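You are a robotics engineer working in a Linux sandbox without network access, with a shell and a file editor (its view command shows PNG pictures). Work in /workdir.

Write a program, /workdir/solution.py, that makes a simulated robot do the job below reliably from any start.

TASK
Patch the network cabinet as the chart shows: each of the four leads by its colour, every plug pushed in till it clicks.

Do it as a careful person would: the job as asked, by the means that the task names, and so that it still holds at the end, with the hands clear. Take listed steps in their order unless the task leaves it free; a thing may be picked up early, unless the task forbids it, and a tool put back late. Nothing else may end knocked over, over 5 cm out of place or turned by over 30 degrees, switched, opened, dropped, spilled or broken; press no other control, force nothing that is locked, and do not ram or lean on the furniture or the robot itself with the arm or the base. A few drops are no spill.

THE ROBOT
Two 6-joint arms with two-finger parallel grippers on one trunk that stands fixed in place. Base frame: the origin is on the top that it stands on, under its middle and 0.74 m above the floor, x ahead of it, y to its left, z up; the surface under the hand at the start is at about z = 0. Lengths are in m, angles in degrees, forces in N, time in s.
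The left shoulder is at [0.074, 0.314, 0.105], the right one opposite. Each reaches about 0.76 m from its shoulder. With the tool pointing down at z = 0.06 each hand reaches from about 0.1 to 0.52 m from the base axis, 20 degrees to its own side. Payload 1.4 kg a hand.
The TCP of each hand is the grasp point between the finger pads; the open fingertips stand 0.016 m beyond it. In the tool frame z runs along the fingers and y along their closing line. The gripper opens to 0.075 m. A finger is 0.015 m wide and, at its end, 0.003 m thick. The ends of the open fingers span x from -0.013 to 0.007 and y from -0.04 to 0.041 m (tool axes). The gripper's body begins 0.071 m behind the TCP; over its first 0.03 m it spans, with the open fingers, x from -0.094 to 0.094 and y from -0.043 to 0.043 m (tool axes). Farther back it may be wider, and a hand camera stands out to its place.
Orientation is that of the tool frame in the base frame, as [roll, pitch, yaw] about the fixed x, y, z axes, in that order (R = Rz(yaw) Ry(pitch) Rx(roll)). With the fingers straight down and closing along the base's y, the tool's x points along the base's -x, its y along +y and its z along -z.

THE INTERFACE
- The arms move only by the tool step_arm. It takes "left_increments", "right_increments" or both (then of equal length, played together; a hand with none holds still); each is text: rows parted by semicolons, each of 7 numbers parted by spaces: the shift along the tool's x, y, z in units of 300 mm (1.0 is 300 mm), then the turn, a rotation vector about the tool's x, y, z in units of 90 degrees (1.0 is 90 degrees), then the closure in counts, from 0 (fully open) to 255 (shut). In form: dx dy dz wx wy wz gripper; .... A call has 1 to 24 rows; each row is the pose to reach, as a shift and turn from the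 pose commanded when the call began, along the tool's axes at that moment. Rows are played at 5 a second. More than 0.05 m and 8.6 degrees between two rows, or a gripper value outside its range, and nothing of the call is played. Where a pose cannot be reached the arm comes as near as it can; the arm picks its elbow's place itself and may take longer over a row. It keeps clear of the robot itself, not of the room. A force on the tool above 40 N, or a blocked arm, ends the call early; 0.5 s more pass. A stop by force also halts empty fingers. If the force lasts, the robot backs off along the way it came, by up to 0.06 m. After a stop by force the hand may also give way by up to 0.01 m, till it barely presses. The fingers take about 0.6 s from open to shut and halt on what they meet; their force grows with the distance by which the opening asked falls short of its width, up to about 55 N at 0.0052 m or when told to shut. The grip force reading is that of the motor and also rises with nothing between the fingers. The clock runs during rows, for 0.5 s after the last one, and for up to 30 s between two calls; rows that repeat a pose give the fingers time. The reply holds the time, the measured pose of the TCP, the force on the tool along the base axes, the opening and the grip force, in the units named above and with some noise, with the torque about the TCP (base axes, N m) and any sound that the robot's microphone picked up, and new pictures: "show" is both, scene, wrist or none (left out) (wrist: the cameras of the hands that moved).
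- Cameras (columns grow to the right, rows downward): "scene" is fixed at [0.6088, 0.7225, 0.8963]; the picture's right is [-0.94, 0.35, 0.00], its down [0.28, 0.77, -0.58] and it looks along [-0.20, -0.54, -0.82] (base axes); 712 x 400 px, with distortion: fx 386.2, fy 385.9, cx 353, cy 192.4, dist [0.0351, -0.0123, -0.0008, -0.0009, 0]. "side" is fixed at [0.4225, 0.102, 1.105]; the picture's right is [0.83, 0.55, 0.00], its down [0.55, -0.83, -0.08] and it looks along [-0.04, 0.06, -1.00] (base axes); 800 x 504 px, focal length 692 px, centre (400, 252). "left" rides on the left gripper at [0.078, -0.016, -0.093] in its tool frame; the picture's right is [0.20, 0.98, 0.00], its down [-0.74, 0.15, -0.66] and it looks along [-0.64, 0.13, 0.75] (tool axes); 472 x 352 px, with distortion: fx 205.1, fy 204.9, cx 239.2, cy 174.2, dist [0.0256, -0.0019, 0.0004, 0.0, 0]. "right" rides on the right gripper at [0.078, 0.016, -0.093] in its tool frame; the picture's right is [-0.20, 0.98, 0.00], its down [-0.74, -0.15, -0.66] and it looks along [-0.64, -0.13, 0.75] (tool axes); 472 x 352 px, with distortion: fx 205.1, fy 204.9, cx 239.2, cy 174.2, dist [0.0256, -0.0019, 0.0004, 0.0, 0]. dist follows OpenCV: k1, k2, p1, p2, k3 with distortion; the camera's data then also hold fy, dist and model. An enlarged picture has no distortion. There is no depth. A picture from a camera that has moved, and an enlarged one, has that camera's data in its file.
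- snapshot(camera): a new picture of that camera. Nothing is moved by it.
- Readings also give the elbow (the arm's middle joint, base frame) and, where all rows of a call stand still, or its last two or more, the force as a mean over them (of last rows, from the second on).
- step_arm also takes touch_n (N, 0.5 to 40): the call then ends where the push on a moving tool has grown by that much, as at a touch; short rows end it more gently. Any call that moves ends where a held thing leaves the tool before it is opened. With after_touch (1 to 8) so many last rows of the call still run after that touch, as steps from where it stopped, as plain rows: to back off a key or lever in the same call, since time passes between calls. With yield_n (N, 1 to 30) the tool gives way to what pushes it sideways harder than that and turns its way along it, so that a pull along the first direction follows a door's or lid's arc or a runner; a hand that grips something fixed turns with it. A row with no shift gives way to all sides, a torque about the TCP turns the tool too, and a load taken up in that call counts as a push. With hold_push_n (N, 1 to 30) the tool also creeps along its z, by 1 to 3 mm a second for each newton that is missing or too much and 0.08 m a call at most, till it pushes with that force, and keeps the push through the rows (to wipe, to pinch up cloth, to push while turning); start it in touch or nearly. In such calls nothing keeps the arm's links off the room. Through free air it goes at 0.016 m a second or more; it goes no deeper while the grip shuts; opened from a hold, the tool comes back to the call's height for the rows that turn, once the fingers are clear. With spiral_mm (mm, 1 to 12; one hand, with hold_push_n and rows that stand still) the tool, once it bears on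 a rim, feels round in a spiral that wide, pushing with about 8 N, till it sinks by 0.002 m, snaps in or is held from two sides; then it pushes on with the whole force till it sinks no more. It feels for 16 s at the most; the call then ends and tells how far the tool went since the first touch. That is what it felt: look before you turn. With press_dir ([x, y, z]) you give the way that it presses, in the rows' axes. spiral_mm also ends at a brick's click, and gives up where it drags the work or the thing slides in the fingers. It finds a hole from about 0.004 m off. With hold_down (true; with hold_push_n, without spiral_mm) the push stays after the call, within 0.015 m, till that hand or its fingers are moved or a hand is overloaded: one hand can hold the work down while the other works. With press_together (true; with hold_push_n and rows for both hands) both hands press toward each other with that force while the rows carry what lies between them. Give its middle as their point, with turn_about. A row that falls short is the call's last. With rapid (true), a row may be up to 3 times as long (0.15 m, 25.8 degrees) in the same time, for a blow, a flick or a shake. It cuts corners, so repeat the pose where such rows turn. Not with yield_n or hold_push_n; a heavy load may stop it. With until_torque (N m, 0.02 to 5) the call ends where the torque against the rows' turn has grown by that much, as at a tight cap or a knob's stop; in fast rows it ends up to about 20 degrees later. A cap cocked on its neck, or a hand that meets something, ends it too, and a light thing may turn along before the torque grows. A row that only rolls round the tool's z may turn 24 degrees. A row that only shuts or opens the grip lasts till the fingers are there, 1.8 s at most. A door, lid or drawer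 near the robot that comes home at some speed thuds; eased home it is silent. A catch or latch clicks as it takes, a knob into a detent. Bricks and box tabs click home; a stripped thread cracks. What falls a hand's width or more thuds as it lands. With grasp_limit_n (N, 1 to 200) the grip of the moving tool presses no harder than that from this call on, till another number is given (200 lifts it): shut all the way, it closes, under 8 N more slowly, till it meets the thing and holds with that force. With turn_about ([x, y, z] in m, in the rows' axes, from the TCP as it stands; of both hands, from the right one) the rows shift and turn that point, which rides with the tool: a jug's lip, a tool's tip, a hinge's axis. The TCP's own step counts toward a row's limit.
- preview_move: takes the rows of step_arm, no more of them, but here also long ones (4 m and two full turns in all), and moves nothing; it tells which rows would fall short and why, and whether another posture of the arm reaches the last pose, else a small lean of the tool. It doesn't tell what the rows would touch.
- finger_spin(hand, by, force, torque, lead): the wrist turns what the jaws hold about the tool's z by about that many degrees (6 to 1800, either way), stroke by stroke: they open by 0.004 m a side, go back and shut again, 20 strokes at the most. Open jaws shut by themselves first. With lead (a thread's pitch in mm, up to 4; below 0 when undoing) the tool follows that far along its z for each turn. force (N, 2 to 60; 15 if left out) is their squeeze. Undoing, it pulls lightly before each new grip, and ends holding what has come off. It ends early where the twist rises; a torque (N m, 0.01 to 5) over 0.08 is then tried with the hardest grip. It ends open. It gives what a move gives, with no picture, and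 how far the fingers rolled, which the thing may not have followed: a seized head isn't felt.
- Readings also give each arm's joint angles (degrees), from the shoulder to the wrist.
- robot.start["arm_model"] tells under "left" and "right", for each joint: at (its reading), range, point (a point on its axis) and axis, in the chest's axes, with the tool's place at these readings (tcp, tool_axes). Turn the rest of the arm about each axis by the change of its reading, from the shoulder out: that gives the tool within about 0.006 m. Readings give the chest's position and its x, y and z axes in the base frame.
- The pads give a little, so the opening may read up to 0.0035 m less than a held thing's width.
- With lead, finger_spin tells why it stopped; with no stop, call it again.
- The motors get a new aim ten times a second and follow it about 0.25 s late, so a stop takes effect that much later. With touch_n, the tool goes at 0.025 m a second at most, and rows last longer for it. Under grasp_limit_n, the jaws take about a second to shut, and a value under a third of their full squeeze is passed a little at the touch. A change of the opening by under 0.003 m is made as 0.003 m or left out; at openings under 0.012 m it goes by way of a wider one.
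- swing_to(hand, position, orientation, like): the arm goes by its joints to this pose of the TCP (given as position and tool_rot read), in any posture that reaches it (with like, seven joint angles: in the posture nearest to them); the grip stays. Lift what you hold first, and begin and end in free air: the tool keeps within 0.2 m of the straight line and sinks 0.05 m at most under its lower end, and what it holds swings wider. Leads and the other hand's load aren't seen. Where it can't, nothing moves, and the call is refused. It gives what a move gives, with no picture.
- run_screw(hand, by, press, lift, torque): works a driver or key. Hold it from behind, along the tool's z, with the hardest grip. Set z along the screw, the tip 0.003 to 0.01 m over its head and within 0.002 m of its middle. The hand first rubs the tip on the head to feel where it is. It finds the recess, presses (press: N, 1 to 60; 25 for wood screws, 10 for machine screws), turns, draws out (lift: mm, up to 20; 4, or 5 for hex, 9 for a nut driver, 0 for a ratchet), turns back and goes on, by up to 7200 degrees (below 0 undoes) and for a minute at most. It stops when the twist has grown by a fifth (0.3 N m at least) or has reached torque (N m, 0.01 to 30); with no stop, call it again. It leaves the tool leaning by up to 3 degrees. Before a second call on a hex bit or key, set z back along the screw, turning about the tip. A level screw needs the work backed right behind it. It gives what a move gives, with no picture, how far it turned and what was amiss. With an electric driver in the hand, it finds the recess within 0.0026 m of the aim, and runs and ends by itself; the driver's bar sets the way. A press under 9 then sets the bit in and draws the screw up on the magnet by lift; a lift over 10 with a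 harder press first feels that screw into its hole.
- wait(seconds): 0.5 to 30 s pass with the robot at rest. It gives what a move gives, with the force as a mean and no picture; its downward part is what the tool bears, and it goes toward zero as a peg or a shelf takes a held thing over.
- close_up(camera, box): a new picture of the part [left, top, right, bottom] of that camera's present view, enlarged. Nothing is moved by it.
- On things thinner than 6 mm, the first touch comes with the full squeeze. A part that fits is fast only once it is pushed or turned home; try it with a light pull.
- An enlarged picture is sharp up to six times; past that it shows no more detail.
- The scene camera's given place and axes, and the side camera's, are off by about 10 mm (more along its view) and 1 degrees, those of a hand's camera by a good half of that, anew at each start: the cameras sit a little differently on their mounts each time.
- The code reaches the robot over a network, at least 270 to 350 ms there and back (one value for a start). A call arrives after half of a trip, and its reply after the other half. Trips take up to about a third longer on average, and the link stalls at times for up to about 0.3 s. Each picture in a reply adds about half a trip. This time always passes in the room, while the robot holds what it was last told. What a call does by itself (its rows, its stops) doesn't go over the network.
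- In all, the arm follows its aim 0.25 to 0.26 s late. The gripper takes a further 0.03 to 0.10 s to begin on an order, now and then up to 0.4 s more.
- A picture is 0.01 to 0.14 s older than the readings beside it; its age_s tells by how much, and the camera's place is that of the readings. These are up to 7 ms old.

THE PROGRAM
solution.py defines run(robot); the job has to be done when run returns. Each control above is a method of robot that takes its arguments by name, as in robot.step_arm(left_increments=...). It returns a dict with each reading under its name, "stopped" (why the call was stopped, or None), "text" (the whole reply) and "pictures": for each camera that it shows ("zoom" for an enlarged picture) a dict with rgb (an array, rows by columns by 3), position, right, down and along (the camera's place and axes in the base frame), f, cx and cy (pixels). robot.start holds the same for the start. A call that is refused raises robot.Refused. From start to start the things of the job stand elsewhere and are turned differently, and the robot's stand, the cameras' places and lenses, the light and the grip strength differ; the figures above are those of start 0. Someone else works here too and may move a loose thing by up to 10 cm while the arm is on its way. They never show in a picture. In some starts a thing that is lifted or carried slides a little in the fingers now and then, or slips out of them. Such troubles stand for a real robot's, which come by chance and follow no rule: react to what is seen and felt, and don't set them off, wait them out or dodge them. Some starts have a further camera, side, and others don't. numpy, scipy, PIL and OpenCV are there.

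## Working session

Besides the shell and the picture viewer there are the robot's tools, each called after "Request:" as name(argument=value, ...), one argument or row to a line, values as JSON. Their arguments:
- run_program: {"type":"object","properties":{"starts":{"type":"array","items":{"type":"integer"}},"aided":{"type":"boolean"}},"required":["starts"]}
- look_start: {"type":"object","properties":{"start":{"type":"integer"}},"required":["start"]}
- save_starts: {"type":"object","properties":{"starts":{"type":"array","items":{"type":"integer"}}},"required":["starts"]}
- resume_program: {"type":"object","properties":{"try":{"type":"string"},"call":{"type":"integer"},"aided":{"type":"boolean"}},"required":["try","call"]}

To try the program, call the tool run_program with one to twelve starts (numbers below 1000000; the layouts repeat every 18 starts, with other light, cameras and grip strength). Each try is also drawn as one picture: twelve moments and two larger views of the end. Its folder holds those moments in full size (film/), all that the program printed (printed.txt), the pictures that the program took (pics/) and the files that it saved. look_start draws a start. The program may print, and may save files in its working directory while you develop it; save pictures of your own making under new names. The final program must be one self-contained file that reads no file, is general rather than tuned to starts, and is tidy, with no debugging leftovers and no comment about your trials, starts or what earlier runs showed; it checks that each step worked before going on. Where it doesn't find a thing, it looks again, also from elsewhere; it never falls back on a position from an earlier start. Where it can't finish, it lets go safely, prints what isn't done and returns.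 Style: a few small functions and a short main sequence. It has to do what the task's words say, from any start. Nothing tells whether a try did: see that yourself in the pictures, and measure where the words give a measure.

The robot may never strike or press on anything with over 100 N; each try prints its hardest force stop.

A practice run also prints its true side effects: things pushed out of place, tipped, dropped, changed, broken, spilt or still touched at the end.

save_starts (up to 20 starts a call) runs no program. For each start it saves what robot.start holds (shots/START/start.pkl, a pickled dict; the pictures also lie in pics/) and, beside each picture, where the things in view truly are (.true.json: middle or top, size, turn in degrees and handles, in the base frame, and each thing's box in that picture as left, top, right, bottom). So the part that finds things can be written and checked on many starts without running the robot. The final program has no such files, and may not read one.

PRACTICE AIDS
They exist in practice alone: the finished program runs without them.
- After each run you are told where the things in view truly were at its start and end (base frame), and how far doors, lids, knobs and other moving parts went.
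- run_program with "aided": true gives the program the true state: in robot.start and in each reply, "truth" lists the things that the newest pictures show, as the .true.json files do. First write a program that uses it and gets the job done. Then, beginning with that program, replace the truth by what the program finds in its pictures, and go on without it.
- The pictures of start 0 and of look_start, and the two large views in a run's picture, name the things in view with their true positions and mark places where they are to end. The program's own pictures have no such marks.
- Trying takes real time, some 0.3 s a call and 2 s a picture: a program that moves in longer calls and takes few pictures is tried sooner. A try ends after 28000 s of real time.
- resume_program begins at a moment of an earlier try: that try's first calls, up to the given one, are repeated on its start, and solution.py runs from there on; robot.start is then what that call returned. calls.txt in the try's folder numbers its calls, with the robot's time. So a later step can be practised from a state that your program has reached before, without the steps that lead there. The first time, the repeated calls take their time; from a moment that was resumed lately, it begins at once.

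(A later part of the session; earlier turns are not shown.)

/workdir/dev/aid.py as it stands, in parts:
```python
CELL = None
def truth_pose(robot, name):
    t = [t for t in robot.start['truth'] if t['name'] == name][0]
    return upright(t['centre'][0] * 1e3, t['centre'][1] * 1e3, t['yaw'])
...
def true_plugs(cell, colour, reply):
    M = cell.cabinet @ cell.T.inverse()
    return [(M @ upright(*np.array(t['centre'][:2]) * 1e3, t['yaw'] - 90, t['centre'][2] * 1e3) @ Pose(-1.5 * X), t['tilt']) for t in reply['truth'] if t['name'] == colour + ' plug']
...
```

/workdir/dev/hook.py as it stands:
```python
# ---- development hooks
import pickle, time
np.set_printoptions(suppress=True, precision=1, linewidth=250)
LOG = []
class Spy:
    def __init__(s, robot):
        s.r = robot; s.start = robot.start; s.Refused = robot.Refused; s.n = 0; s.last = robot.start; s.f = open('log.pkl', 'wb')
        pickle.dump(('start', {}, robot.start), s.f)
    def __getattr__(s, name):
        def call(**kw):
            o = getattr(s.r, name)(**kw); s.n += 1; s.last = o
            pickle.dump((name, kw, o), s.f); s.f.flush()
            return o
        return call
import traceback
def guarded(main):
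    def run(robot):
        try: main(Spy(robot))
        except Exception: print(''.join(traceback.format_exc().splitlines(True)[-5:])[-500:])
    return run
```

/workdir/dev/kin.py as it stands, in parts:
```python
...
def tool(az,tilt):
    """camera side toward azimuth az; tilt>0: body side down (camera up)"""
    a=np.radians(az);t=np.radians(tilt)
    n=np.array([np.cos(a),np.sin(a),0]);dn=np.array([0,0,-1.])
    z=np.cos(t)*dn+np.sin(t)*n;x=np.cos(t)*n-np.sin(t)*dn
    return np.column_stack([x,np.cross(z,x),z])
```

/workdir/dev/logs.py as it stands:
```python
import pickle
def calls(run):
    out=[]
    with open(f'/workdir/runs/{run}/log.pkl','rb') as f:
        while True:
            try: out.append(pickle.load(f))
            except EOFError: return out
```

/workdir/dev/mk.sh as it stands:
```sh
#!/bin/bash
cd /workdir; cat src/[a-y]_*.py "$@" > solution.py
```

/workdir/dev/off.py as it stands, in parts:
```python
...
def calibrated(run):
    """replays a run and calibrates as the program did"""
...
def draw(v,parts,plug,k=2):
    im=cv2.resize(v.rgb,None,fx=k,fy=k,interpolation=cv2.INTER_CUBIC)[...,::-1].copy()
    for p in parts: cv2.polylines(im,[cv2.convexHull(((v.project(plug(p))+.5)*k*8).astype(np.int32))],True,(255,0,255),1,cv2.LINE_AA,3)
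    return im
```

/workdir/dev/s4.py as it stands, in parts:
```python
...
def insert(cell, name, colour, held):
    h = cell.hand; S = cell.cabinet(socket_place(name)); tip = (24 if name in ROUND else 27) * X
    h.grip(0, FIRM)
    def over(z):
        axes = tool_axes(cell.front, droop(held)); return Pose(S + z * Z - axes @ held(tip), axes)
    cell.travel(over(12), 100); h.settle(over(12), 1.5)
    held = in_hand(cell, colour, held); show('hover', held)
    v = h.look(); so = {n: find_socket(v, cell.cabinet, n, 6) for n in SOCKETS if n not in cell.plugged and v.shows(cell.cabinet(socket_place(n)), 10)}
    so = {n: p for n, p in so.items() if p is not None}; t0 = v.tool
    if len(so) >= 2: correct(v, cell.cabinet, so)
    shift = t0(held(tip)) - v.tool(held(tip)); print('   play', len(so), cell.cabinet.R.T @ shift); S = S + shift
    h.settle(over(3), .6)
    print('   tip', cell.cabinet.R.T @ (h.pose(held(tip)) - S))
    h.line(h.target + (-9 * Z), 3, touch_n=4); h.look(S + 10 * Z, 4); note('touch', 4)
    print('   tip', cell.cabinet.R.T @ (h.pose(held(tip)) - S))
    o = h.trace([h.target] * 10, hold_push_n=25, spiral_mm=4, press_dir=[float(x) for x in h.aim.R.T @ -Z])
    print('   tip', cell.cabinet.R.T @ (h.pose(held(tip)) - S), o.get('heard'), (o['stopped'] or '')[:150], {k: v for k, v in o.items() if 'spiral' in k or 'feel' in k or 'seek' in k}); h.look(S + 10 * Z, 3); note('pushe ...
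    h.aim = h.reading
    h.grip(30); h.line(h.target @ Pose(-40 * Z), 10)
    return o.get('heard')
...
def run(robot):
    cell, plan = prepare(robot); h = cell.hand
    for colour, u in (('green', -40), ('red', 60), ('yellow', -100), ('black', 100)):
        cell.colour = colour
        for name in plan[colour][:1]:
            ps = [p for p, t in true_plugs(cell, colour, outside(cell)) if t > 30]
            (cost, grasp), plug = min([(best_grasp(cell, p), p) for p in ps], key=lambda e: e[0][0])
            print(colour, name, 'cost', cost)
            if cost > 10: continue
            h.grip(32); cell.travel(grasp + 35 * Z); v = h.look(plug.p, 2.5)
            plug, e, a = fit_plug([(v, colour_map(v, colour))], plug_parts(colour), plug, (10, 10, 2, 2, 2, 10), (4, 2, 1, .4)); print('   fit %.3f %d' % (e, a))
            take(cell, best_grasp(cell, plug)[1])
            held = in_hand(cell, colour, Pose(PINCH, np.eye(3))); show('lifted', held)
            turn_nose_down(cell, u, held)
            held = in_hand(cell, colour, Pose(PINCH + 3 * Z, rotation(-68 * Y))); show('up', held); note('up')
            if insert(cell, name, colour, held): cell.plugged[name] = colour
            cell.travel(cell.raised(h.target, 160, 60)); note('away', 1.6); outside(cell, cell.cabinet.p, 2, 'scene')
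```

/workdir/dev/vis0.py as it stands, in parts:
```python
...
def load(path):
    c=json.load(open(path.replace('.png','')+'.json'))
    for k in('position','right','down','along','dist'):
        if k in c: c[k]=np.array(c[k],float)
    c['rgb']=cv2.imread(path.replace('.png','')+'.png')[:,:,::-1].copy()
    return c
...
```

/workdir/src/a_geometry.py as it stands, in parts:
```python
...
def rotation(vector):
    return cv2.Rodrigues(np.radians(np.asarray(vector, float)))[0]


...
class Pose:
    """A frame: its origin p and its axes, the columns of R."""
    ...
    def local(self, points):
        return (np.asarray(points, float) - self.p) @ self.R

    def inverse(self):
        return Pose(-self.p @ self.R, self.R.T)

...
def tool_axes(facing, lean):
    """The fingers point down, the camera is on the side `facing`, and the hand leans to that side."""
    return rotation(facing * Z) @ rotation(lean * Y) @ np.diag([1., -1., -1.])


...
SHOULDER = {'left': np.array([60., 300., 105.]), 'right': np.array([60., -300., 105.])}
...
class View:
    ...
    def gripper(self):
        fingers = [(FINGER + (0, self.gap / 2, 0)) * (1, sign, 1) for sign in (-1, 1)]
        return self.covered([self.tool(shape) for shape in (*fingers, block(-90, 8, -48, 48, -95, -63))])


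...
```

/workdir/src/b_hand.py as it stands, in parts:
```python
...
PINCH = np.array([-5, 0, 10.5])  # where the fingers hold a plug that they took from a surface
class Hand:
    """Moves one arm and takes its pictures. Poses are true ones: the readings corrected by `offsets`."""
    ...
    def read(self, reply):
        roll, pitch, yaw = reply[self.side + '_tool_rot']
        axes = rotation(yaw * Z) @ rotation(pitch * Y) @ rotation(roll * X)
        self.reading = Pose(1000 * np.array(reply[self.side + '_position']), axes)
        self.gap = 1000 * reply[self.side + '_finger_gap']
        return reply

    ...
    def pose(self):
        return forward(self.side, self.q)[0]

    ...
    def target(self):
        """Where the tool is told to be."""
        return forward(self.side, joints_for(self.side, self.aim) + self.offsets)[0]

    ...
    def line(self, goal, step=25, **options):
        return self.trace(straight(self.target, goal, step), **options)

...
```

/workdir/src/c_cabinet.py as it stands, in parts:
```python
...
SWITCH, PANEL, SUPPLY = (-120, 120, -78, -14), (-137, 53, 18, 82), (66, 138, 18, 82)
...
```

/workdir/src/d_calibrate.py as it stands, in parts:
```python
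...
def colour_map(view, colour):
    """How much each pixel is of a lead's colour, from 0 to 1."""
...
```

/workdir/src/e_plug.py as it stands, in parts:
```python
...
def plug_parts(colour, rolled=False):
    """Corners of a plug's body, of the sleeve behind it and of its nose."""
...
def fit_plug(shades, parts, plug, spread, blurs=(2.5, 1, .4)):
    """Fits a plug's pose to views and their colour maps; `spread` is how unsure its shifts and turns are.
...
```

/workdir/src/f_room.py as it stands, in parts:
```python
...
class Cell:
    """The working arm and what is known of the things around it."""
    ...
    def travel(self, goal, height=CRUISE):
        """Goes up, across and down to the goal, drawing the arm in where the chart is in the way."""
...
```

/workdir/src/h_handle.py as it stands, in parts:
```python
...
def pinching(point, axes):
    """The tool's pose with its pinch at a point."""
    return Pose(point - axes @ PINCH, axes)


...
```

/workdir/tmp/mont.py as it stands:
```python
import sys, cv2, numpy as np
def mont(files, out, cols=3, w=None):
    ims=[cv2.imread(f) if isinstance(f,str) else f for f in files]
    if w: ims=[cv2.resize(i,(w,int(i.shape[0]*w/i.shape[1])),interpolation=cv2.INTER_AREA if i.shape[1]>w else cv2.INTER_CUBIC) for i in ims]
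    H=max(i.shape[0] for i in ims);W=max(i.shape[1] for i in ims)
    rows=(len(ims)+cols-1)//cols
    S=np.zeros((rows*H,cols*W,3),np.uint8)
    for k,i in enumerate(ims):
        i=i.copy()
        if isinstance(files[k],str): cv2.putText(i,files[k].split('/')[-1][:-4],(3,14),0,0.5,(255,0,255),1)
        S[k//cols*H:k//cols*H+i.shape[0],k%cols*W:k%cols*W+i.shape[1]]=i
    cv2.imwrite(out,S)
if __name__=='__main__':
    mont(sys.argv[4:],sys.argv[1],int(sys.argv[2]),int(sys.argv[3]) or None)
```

Request:
run_program(
  starts=[2],
  aided=true,
)

```text
start 2: the program ran to its end; ended at 49 s after 31 calls; force stops 0; side effects: none; picture: runs/016_start2/film.png
truly, at the start (base frame, m): yellow lead middle [0.659, 0.252, 0.003]; yellow plug middle [0.589, 0.337, 0.006], turned -129.0 degrees; yellow plug middle [0.561, 0.303, 0.006], turned -129.0 degrees; green lead middle [0.554, 0.399, 0.003]; green plug middle [0.48, 0.479, 0.006], turned -130.0 degrees; green plug middle [0.452, 0.445, 0.006], turned -130.0 degrees; red lead middle [0.291, -0.029, 0.003]; red plug middle [0.206, 0.041, 0.006], turned -118.0 degrees; red plug middle [0.185, 0.002, 0.006], turned -118.0 degrees; black lead middle [0.188, -0.117, 0.003]; black plug middle [0.123, -0.03, 0.006], turned -132.0 degrees; black plug middle [0.094, -0.063, 0.006], turned -132.0 degrees; network cabinet middle [0.403, 0.156, 0.021], turned -119.0 degrees; patch chart middle [0.648, -0.027, 0.133], turned -145.0 degrees
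truly, at the end (base frame, m): yellow lead middle [0.659, 0.252, 0.003]; yellow plug middle [0.589, 0.337, 0.006], turned -129.0 degrees; yellow plug middle [0.561, 0.303, 0.006], turned -129.0 degrees; green lead middle [0.554, 0.399, 0.003]; green plug middle [0.48, 0.479, 0.006], turned -130.0 degrees; green plug middle [0.452, 0.445, 0.006], turned -130.0 degrees; red lead middle [0.291, -0.029, 0.003]; red plug middle [0.206, 0.041, 0.006], turned -118.0 degrees; red plug middle [0.185, 0.002, 0.006], turned -118.0 degrees; black lead middle [0.188, -0.117, 0.003]; black plug middle [0.123, -0.03, 0.006], turned -132.0 degrees; black plug middle [0.094, -0.063, 0.006], turned -132.0 degrees; network cabinet middle [0.403, 0.156, 0.021], turned -119.0 degrees
green BEDROOM cost 0.0
                          ~~~~~~~^^^^^^^^^^^^^^^^^^^^^^^^^^^^^^^^^^
  File "solution.py", line 875, in outside
    r = cell.hand.robot; cam = cam or ('side' if 'side' in cell.fixed else 'scene'); c = cell.fixed[cam]
        ^^^^^^^^^
AttributeError: 'numpy.ndarray' object has no attribute 'hand'
```

```bash
cd /workdir && sed -i 's/outside(/fixed_shot(/g' dev/aid.py dev/s4.py && sed -i "s/{k: v for k, v in o.items() if 'spiral' in k or 'feel' in k or 'seek' in k}/[v for k, v in o.items() if 'went' in k]/" dev/s4.py && dev/mk.sh dev/hook.py dev/aid.py dev/s4.py; python3 -m pyflakes solution.py 2>&1 | head
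```

```text
python3.13: No module named pyflakes
```

Request:
run_program(
  starts=[2],
  aided=true,
)

```text
start 2: the program ran to its end; ended at 187 s after 119 calls; force stops 0; side effects: net green lead is still touched; picture: runs/017_start2/film.png
truly, at the start (base frame, m): yellow lead middle [0.659, 0.252, 0.003]; yellow plug middle [0.589, 0.337, 0.006], turned -129.0 degrees; yellow plug middle [0.561, 0.303, 0.006], turned -129.0 degrees; green lead middle [0.554, 0.399, 0.003]; green plug middle [0.48, 0.479, 0.006], turned -130.0 degrees; green plug middle [0.452, 0.445, 0.006], turned -130.0 degrees; red lead middle [0.291, -0.029, 0.003]; red plug middle [0.206, 0.041, 0.006], turned -118.0 degrees; red plug middle [0.185, 0.002, 0.006], turned -118.0 degrees; black lead middle [0.188, -0.117, 0.003]; black plug middle [0.123, -0.03, 0.006], turned -132.0 degrees; black plug middle [0.094, -0.063, 0.006], turned -132.0 degrees; network cabinet middle [0.403, 0.156, 0.021], turned -119.0 degrees; patch chart middle [0.648, -0.027, 0.133], turned -145.0 degrees
truly, at the end (base frame, m): yellow lead middle [0.659, 0.252, 0.003]; yellow plug middle [0.589, 0.337, 0.006], turned -129.0 degrees; yellow plug middle [0.561, 0.303, 0.006], turned -129.0 degrees; green lead middle [0.532, 0.215, 0.066]; green plug middle [0.453, 0.151, 0.061], turned -119.0 degrees; green plug middle [0.493, 0.332, 0.013], turned 119.0 degrees; red lead middle [0.454, 0.005, 0.033]; red plug middle [0.418, 0.124, 0.048], turned -133.0 degrees; red plug middle [0.326, 0.002, 0.006], turned -106.0 degrees; black lead middle [0.188, -0.117, 0.003]; black plug middle [0.123, -0.03, 0.006], turned -132.0 degrees; black plug middle [0.094, -0.063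, 0.006], turned -132.0 degrees; network cabinet middle [0.403, 0.156, 0.021], turned -119.0 degrees; patch chart middle [0.648, -0.027, 0.133], turned -145.0 degrees
green BEDROOM cost 0.0
   fit 0.002 732
   lifted [-2.6  0.5 12.3] 89.4
  turned pinch [-41.5 -22.3  49.1] gap 14.3 | [-42.  -5.  46.] az 0 tilt 7 | [-216.  -29.    9.] az 43 tilt 83
   up [-13.2  -0.   15.6] 12.2
  up pinch [-41.3 -19.1  66.7] gap 14.3 | [-42.  -5.  61.] az 0 tilt 9 | [-216.  -29.    8.] az 46 tilt 88
   hover [-13.5   0.   16.1] 12.5
   play 5 [ 0.  -0.9 -0.3]
   tip [-0.   1.   4.6]
  touch pinch [-20.4  35.6  69.7] gap 13.4 | [-20.  50.  65.] az 1 tilt 7 | [-200.   -8.    9.] az 75 tilt 82
   tip [-0.8  1.2 -2.5]
   tip [ 0.2 -0.8 -8.2] None  [[-0.0019, 0.0, -0.0048]]
  pushed pinch [-18.4  34.1  64.2] gap 13.4 | [-20.  48.  60.] az 0 tilt 4 | [-200.   -8.   10.] az 86 tilt 82
  away pinch [ -8.  -33.2 143.9] gap 30.4 | [-20.  48.  61.] az 0 tilt 3 | [-200.   -6.    9.] az 53 tilt 83
red WALL PAD cost 0.0
   fit 0.002 752
   lifted [-5.   0.3 11.1] 90.3
  turned pinch [ 60.2 -20.3  61.1] gap 14.3 | [ 61. -16.  60.] az 0 tilt 61 | [169.  10.   7.] az 6 tilt 88
   up [-12.7   0.2  18.3] 49.2
  up pinch [59.6  2.7 83.2] gap 14.3 | [60.  6. 81.] az 0 tilt 62 | [170.  10.   6.] az 7 tilt 90
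   hover [-13.6   0.4  19.6] 48.3
   play 1 [0. 0. 0.]
   tip [0.2 0.8 3.5]
  touch pinch [26.5 35.  69. ] gap 13.4 | [26. 41. 66.] az 0 tilt 26 | [172.   8.  12.] az 30 tilt 76
   tip [0.  2.8 0.5]
   tip [-0.6  6.1  1.4] None  [[-0.0004, 0.0007, -0.0003]]
  pushed pinch [25.8 35.5 68.3] gap 13.4 | [25. 44. 67.] az 0 tilt 19 | [171.   9.  12.] az 29 tilt 76
  away pinch [ 24.  -64.  145.9] gap 30.4 | [21. 30. 48.] az -13 tilt 90 | [172.   9.   6.] az 13 tilt 90
yellow LINE IN cost 8.8
   fit 0.003 434
    return self.trace(straight(self.target, goal, step), **options)
           ~~~~~~~~~~^^^^^^^^^^^^^^^^^^^^^^^^^^^^^^^^^^^^^^^^^^^^^^
  File "solution.py", line 249, in trace
    raise Trouble('a move is out of reach')
<run_path>.Trouble: a move is out of reach
```

```bash
cd /workdir && cat > tmp/lg.py <<'EOF'
exec(open('/workdir/dev/off.py').read())
run,a,b=sys.argv[1],int(sys.argv[2]),int(sys.argv[3]);L,h,V,cab,T=calibrated(run);side=h.side;h.read(L[0][2]);aim=h.reading
for i,(n,k,o) in list(enumerate(L))[:b]:
    if side+'_position' in o: h.read(o)
    if side+'_increments' in k:
        r=np.array(k[side+'_increments'].split(';')[-1].split(),float);aim=aim@Pose(r[:3]*300,rotation(r[3:6]*90));h.aim=aim;tg=h.target
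        if o['stopped']: aim=h.reading
        if i>=a: print(i,{a:b for a,b in k.items() if 'incr' not in a and a!='press_dir'},'cmd',cab.local(tg(PINCH)),'is',cab.local(h.pose(PINCH)),'lean %.0f'%np.degrees(np.arcsin((cab.R.T@h.pose.R[:,2])[1])),'F',np.array(o[side+'_contact_force'])@T.R,'%.1f'%h.gap,o.get('heard') or '',(o.get('stopped') or '')[38:70])
EOF
python3 tmp/lg.py 017_start2 42 60;python3 tmp/lg.py 017_start2 84 97;  python3 tmp/mont.py tmp/m.png 5 380 $(ls runs/017_start2/pics/*zoom.png | tail -n +4 | head -25)
```

```text
42 {} cmd [-40.  17.  56.] is [-39.8  19.1  55.1] lean 45 F [0.3 0.9 4.1] 14.5  
43 {} cmd [-40.2   9.9  49.9] is [-39.8  17.7  54.2] lean 45 F [0.  1.2 5.7] 14.3  
44 {} cmd [-40.4   4.2  44.7] is [-40.   17.2  53.7] lean 46 F [ 2.3 -0.9  4.1] 14.3  
45 {} cmd [-40.4  -1.   40.1] is [-39.5  16.9  53.3] lean 45 F [-0.5  1.   8.3] 14.3  
46 {} cmd [-40.9  -6.   35.8] is [-39.8  16.4  52.6] lean 46 F [2.7 0.  6.3] 14.3  
47 {} cmd [-40.9 -44.8  44.5] is [-41.5 -22.3  49.1] lean 18 F [ 0.5 -0.7  6.6] 14.3  
49 {} cmd [-40.9 -23.8  45.5] is [-41.1 -18.9  48.6] lean 14 F [ 1.1 -3.6 10.7] 14.3  
50 {} cmd [-40.9 -21.8  69.4] is [-41.3 -19.1  66.7] lean 13 F [-0.2  1.  -1.8] 14.3  
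53 {'grasp_limit_n': 50} cmd [-40.9 -21.8  69.4] is [-41.2 -18.8  67.8] lean 13 F [-0.1 -1.9 -2.3] 13.4  
54 {} cmd [-19.9  35.9  84.3] is [-19.1  35.8  84.9] lean 12 F [ 0.3 -1.6  1. ] 13.4  
57 {} cmd [-20.5  34.7  74.7] is [-19.6  34.8  74.5] lean 12 F [-0.   1.9  1.1] 13.4  
58 {} cmd [-20.6  34.5  75.6] is [-19.7  34.7  72.8] lean 12 F [-0.6  4.  -0.3] 13.4  
59 {} cmd [-20.6  34.4  78.1] is [-20.2  34.1  75.7] lean 13 F [0.4 4.8 1. ] 13.4  
85 {} cmd [60. 28. 72.] is [59.4 26.9 72.3] lean 44 F [ 0.  -0.2  2. ] 14.3  
86 {} cmd [60. 17. 56.] is [59.5 16.4 55.1] lean 44 F [0.8 2.2 0.3] 14.3  
87 {} cmd [60.5 12.6 49.9] is [60.3 11.  49.8] lean 44 F [-0.   3.3  0.6] 14.3  
88 {} cmd [ 60.2 -21.4  60. ] is [ 60.2 -20.3  61.1] lean 13 F [-0.9 -4.5 -1.1] 14.3  
90 {} cmd [60.2 -0.4 61. ] is [60.1  1.4 61.7] lean 13 F [ 0.9 -3.4 -0.7] 14.3  
91 {} cmd [60.2  1.6 85. ] is [59.6  2.7 83.2] lean 12 F [-0.2 -0.2 -1.5] 14.3  
94 {'grasp_limit_n': 50} cmd [60.2  1.6 85. ] is [59.9  2.8 84.9] lean 12 F [-0.4 -3.  -2.1] 13.4  
95 {} cmd [26.3 34.  80.3] is [25.2 33.8 82.6] lean 49 F [-0.7 -1.6  0.9] 13.4  
96 {} cmd [27.5 34.3 78.1] is [26.5 32.9 78.4] lean 49 F [-0.2 -2.4 -0.7] 13.4  
```

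View /workdir/tmp/m.png

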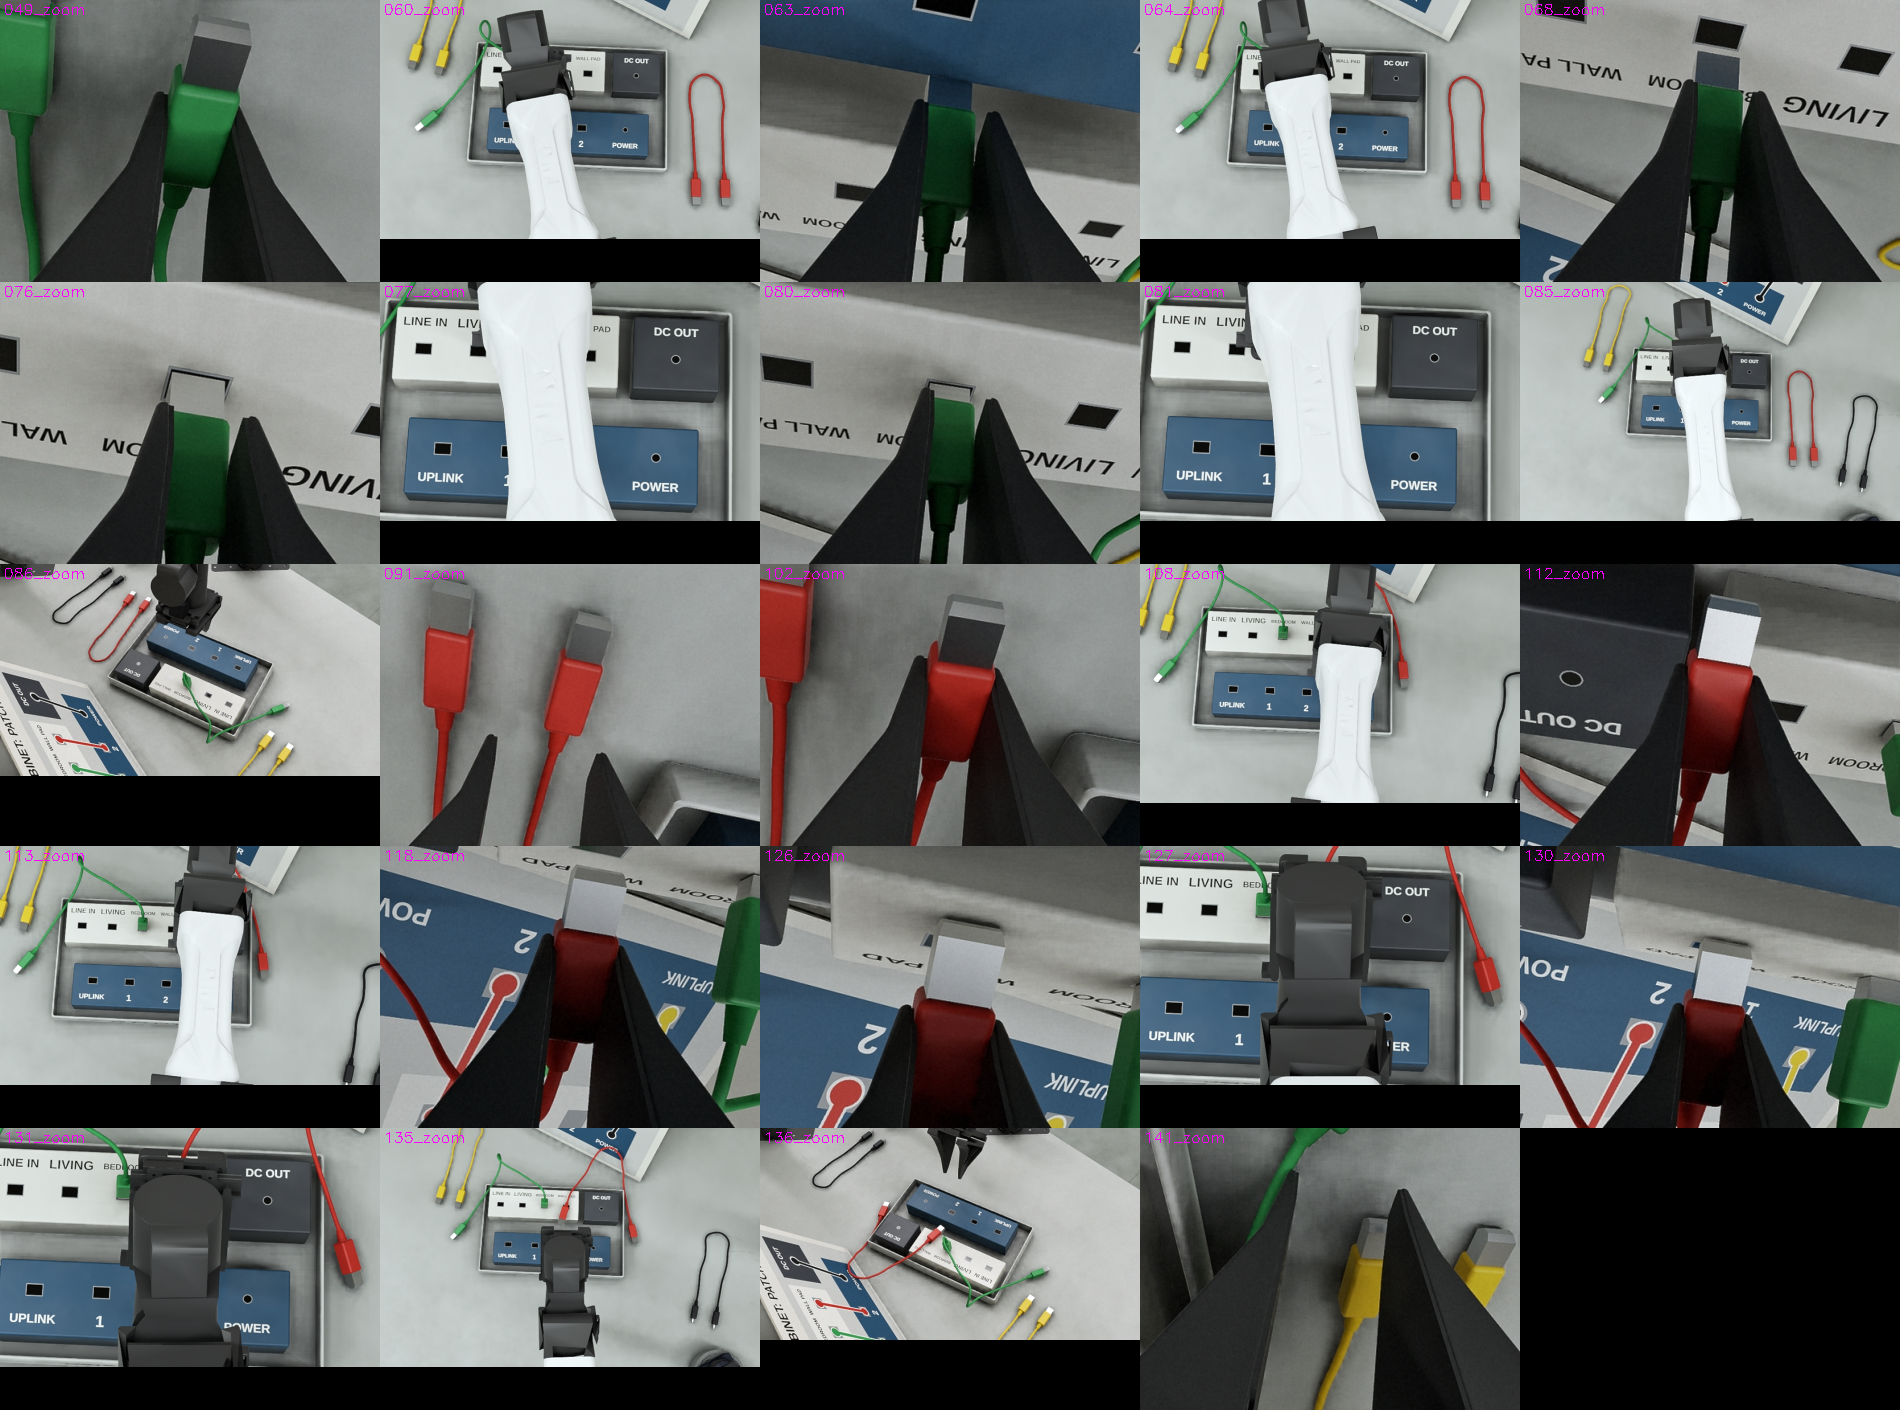

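```bash
cd /workdir && sed -n '38,43p' runs/017_start2/calls.txt | cut -c1-100; cat >> dev/aid.py <<'EOF'
def restore(robot, run, upto, colour):
    """the cell as it was at a call of an earlier run"""
    global CELL
    import types
    L = []
    for r, n in (run if isinstance(run, list) else [(run, upto)]):
        with open(f'/workdir/runs/{r}/log.pkl', 'rb') as f:
            L += [pickle.load(f) for _ in range(n + 1)][bool(L):]
    first = run[0][0] if isinstance(run, list) else run
    r0 = types.SimpleNamespace(start=L[0][2]); T = truth_pose(r0, 'network cabinet')
    side = min(SHOULDER, key=lambda s: abs(T.local(SHOULDER[s])[0])); h = Hand(r0, side); h.robot = robot
    for n, k, o in L[1:]:
        if side + '_position' in o: h.read(o)
        if side + '_increments' in k:
            r = np.array(k[side + '_increments'].split(';')[-1].split(), float); h.closure = int(r[6])
            h.aim = h.reading if o['stopped'] or 'hold_push_n' in k else h.aim @ Pose(r[:3] * 300, rotation(r[3:6] * 90))
    h.offsets, mp, mR, cp, cR = pickle.load(open(f'/workdir/runs/{first}/cal.pkl', 'rb')); h.mount = Pose(mp, mR)
    cell = CELL = Cell(h, Pose(cp, cR)); cell.T = T; cell.colour = colour
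    cell.chart = cell.cabinet @ T.inverse() @ truth_pose(r0, 'patch chart') @ Pose(-91 * Y)
    cell.fixed = {k: v for k, v in L[0][2]['pictures'].items() if k in ('side', 'scene')}
    return cell
def quick(tag):
    cell = CELL; h = cell.hand; o = fixed_shot(cell, h.pose.p, 4)
    p, t = min(true_plugs(cell, cell.colour, o), key=lambda p: np.linalg.norm(p[0].p - h.pose.p)); c = p(1.5 * X)
    lean = np.degrees(np.arcsin((cell.cabinet.R.T @ h.pose.R[:, 2])[1]))
    print(' ', tag, 'cmd', cell.cabinet.local(h.target(PINCH))[1:], 'is', cell.cabinet.local(h.pose(PINCH))[1:], 'lean %.0f' % lean, 'plug', cell.cabinet.local(c)[1:], 'tilt', t, 'in tool', h.pose.local(c)[::2], 'droop %.0f' % (lean + t))
EOF
cat > dev/s5.py <<'EOF'
@guarded
def run(robot):
    cell = restore(robot, '017_start2', 40, 'green'); h = cell.hand; u = -40
    def at(v, z, lean): return pinching(cell.cabinet((u, SWITCH[3] + v, z)), tool_axes(cell.front, lean))
    quick('start')
    cell.travel(at(42, 72, 44), 110); quick('above')
    for stop in ((34, 60, 44), (31, 56, 44), (26, 52, 44), (20, 52, 44), (14, 54, 44), (8, 57, 44), (2, 59, 44), (-4, 60, 44), (-8, 60, 40), (-8, 60, 30), (-8, 60, 20), (-8, 60, 12), (10, 60, 12)):
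        h.line(at(*stop), 3); quick('')
EOF
dev/mk.sh dev/hook.py dev/aid.py dev/s5.py
```

```text
38 58.8 s step_arm
39 60.2 s step_arm
40 60.5 s close_up
41 64.2 s step_arm
42 65.4 s step_arm
43 66.4 s step_arm
```

Request:
resume_program(
  try="017_start2",
  call=40,
  aided=true,
)

```text
start 2: the program ran to its end; ended at 90 s after 29 calls; force stops 0; side effects: net green lead a is still touched; net green lead is still touched; picture: runs/018_start2/film.png
truly, at the start (base frame, m): yellow lead middle [0.659, 0.252, 0.003]; yellow plug middle [0.589, 0.337, 0.006], turned -129.0 degrees; yellow plug middle [0.561, 0.303, 0.006], turned -129.0 degrees; green lead middle [0.554, 0.399, 0.003]; green plug middle [0.48, 0.479, 0.006], turned -130.0 degrees; green plug middle [0.452, 0.445, 0.006], turned -130.0 degrees; red lead middle [0.291, -0.029, 0.003]; red plug middle [0.206, 0.041, 0.006], turned -118.0 degrees; red plug middle [0.185, 0.002, 0.006], turned -118.0 degrees; black lead middle [0.188, -0.117, 0.003]; black plug middle [0.123, -0.03, 0.006], turned -132.0 degrees; black plug middle [0.094, -0.063, 0.006], turned -132.0 degrees; network cabinet middle [0.403, 0.156, 0.021], turned -119.0 degrees; patch chart middle [0.648, -0.027, 0.133], turned -145.0 degrees
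truly, at the end (base frame, m): yellow lead middle [0.659, 0.252, 0.003]; yellow plug middle [0.589, 0.337, 0.006], turned -129.0 degrees; yellow plug middle [0.561, 0.303, 0.006], turned -129.0 degrees; green lead middle [0.517, 0.233, 0.056]; green plug middle [0.426, 0.19, 0.052], turned -119.0 degrees; green plug middle [0.481, 0.359, 0.008], turned -73.0 degrees; red lead middle [0.291, -0.029, 0.003]; red plug middle [0.206, 0.041, 0.006], turned -118.0 degrees; red plug middle [0.185, 0.002, 0.006], turned -118.0 degrees; black lead middle [0.188, -0.117, 0.003]; black plug middle [0.123, -0.03, 0.006], turned -132.0 degrees; black plug middle [0.094, -0.063, 0.006], turned -132.0 degrees; network cabinet middle [0.403, 0.156, 0.021], turned -119.0 degrees; patch chart middle [0.648, -0.027, 0.133], turned -145.0 degrees
  start cmd [-84.8  34.6] is [-83.6  29.2] lean 0 plug [-90.1  26. ] tilt 90 in tool [ 0.  13.7] droop 90
  above cmd [28. 72.] is [26.3 69.9] lean 44 plug [26. 65.] tilt 46 in tool [-1.3 13.8] droop 90
   cmd [20. 60.] is [19.4 57.1] lean 44 plug [19.8 52. ] tilt 47 in tool [-1.7 14.4] droop 91
   cmd [17. 56.] is [19.  55.7] lean 45 plug [18.9 51. ] tilt 48 in tool [-1.6 13.8] droop 93
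   cmd [12. 52.] is [17.2 54.8] lean 46 plug [17.5 50. ] tilt 48 in tool [-1.9 14.1] droop 94
   cmd [ 6. 52.] is [ 8.1 50.8] lean 45 plug [ 8.6 46. ] tilt 49 in tool [-2.  14.2] droop 94
   cmd [-0. 54.] is [ 5.3 54.8] lean 45 plug [ 6.4 50. ] tilt 46 in tool [-2.3 14.6] droop 91
   cmd [-6. 57.] is [ 2.2 60.2] lean 46 plug [ 4.1 54. ] tilt 39 in tool [-1.8 16.2] droop 85
   cmd [-12.  59.] is [-2.1 63.4] lean 47 plug [ 1.4 57. ] tilt 30 in tool [-2.8 17.4] droop 77
   cmd [-18.  60.] is [-8.9 64.7] lean 46 plug [-3.1 59. ] tilt 16 in tool [-4.9 18.6] droop 62
   cmd [-22.  60.] is [-13.3  64.2] lean 43 plug [-6.7 59. ] tilt 7 in tool [-6.3 18.8] droop 50
   cmd [-22.  60.] is [-11.9  63. ] lean 33 plug [-5.3 58. ] tilt 11 in tool [-7.9 18.3] droop 44
   cmd [-22.  60.] is [-10.7  60.9] lean 23 plug [-3.9 56. ] tilt 15 in tool [-9.3 17.6] droop 38
   cmd [-22.  60.] is [-10.5  60.4] lean 15 plug [-3.1 55. ] tilt 18 in tool [-10.7  17.7] droop 33
   cmd [-4. 60.] is [-2.9 57.7] lean 13 plug [ 3.6 52. ] tilt 21 in tool [-10.1  17.5] droop 34
```

```bash
cd /workdir && cat > tmp/t9.py <<'EOF'
exec(open('/workdir/dev/off.py').read())
ims=[]
for run,col,idx,true in (('017_start2','green',2,20),('017_start2','green',3,20),('017_start2','red',8,74),('015_start5','green',2,46)):
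    L,h,V,cab,T=calibrated(run);v=[v for v in V if v.f>500][idx];parts=plug_parts(col);sh=[(v,colour_map(v,col))];out=[]
    for b in range(0,95,8):
        p,e,a=fit_plug(sh,parts,v.tool@Pose((-8,0,15),rotation((b-90)*Y)),(8,.5,8,.7,.01,.7),(4,2,.8,.3));d=v.tool.inverse()@p
        out.append('%d:%.1f(%.0f,%.0f)'%(b,e*a,d.p[0],d.p[2]))
    print(true,*out)
    p,e,a=fit_plug(sh,parts,v.tool@Pose((-8,0,15),rotation((true-90)*Y)),(8,.5,8,.7,.01,.7),(4,2,.8,.3))
    ims.append(draw(v,parts,p)[:,300:660]);v.rgb=np.dstack([(sh[0][1]*200+50*v.gripper()).astype(np.uint8)]*3);ims.append(draw(v,parts,p)[:,300:660])
mont(ims,'tmp/m.png',8,235)
EOF
python3 tmp/t9.py
```

```text
20 0:0.2(-11,14) 8:0.4(-12,15) 16:0.5(-14,17) 24:1.4(-15,17) 32:2.8(-15,16) 40:5.5(-13,13) 48:5.8(-12,11) 56:6.1(-10,9) 64:6.5(-8,8) 72:7.5(-6,7) 80:8.4(-5,6) 88:9.2(-1,3)
20 0:0.1(-11,14) 8:0.4(-12,15) 16:0.2(-14,16) 24:1.0(-15,16) 32:2.6(-14,14) 40:3.2(-13,12) 48:3.2(-11,10) 56:3.3(-10,9) 64:3.5(-8,7) 72:4.4(-6,6) 80:6.5(-4,6) 88:8.6(-1,3)
74 0:3.9(-3,8) 8:7.3(-5,9) 16:10.3(-11,17) 24:10.5(-13,19) 32:9.2(-13,19) 40:7.3(-13,19) 48:5.8(-13,18) 56:5.2(-12,18) 64:3.4(-10,16) 72:1.2(-8,14) 80:1.8(-5,11) 88:4.8(-1,6)
46 0:9.1(4,12) 8:7.2(2,13) 16:4.2(-0,16) 24:3.7(-2,19) 32:2.9(-3,20) 40:1.7(-4,20) 48:0.9(-4,20) 56:1.8(-3,20) 64:4.8(-3,20) 72:9.9(-2,20) 80:17.4(-0,19) 88:24.9(1,19)
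```

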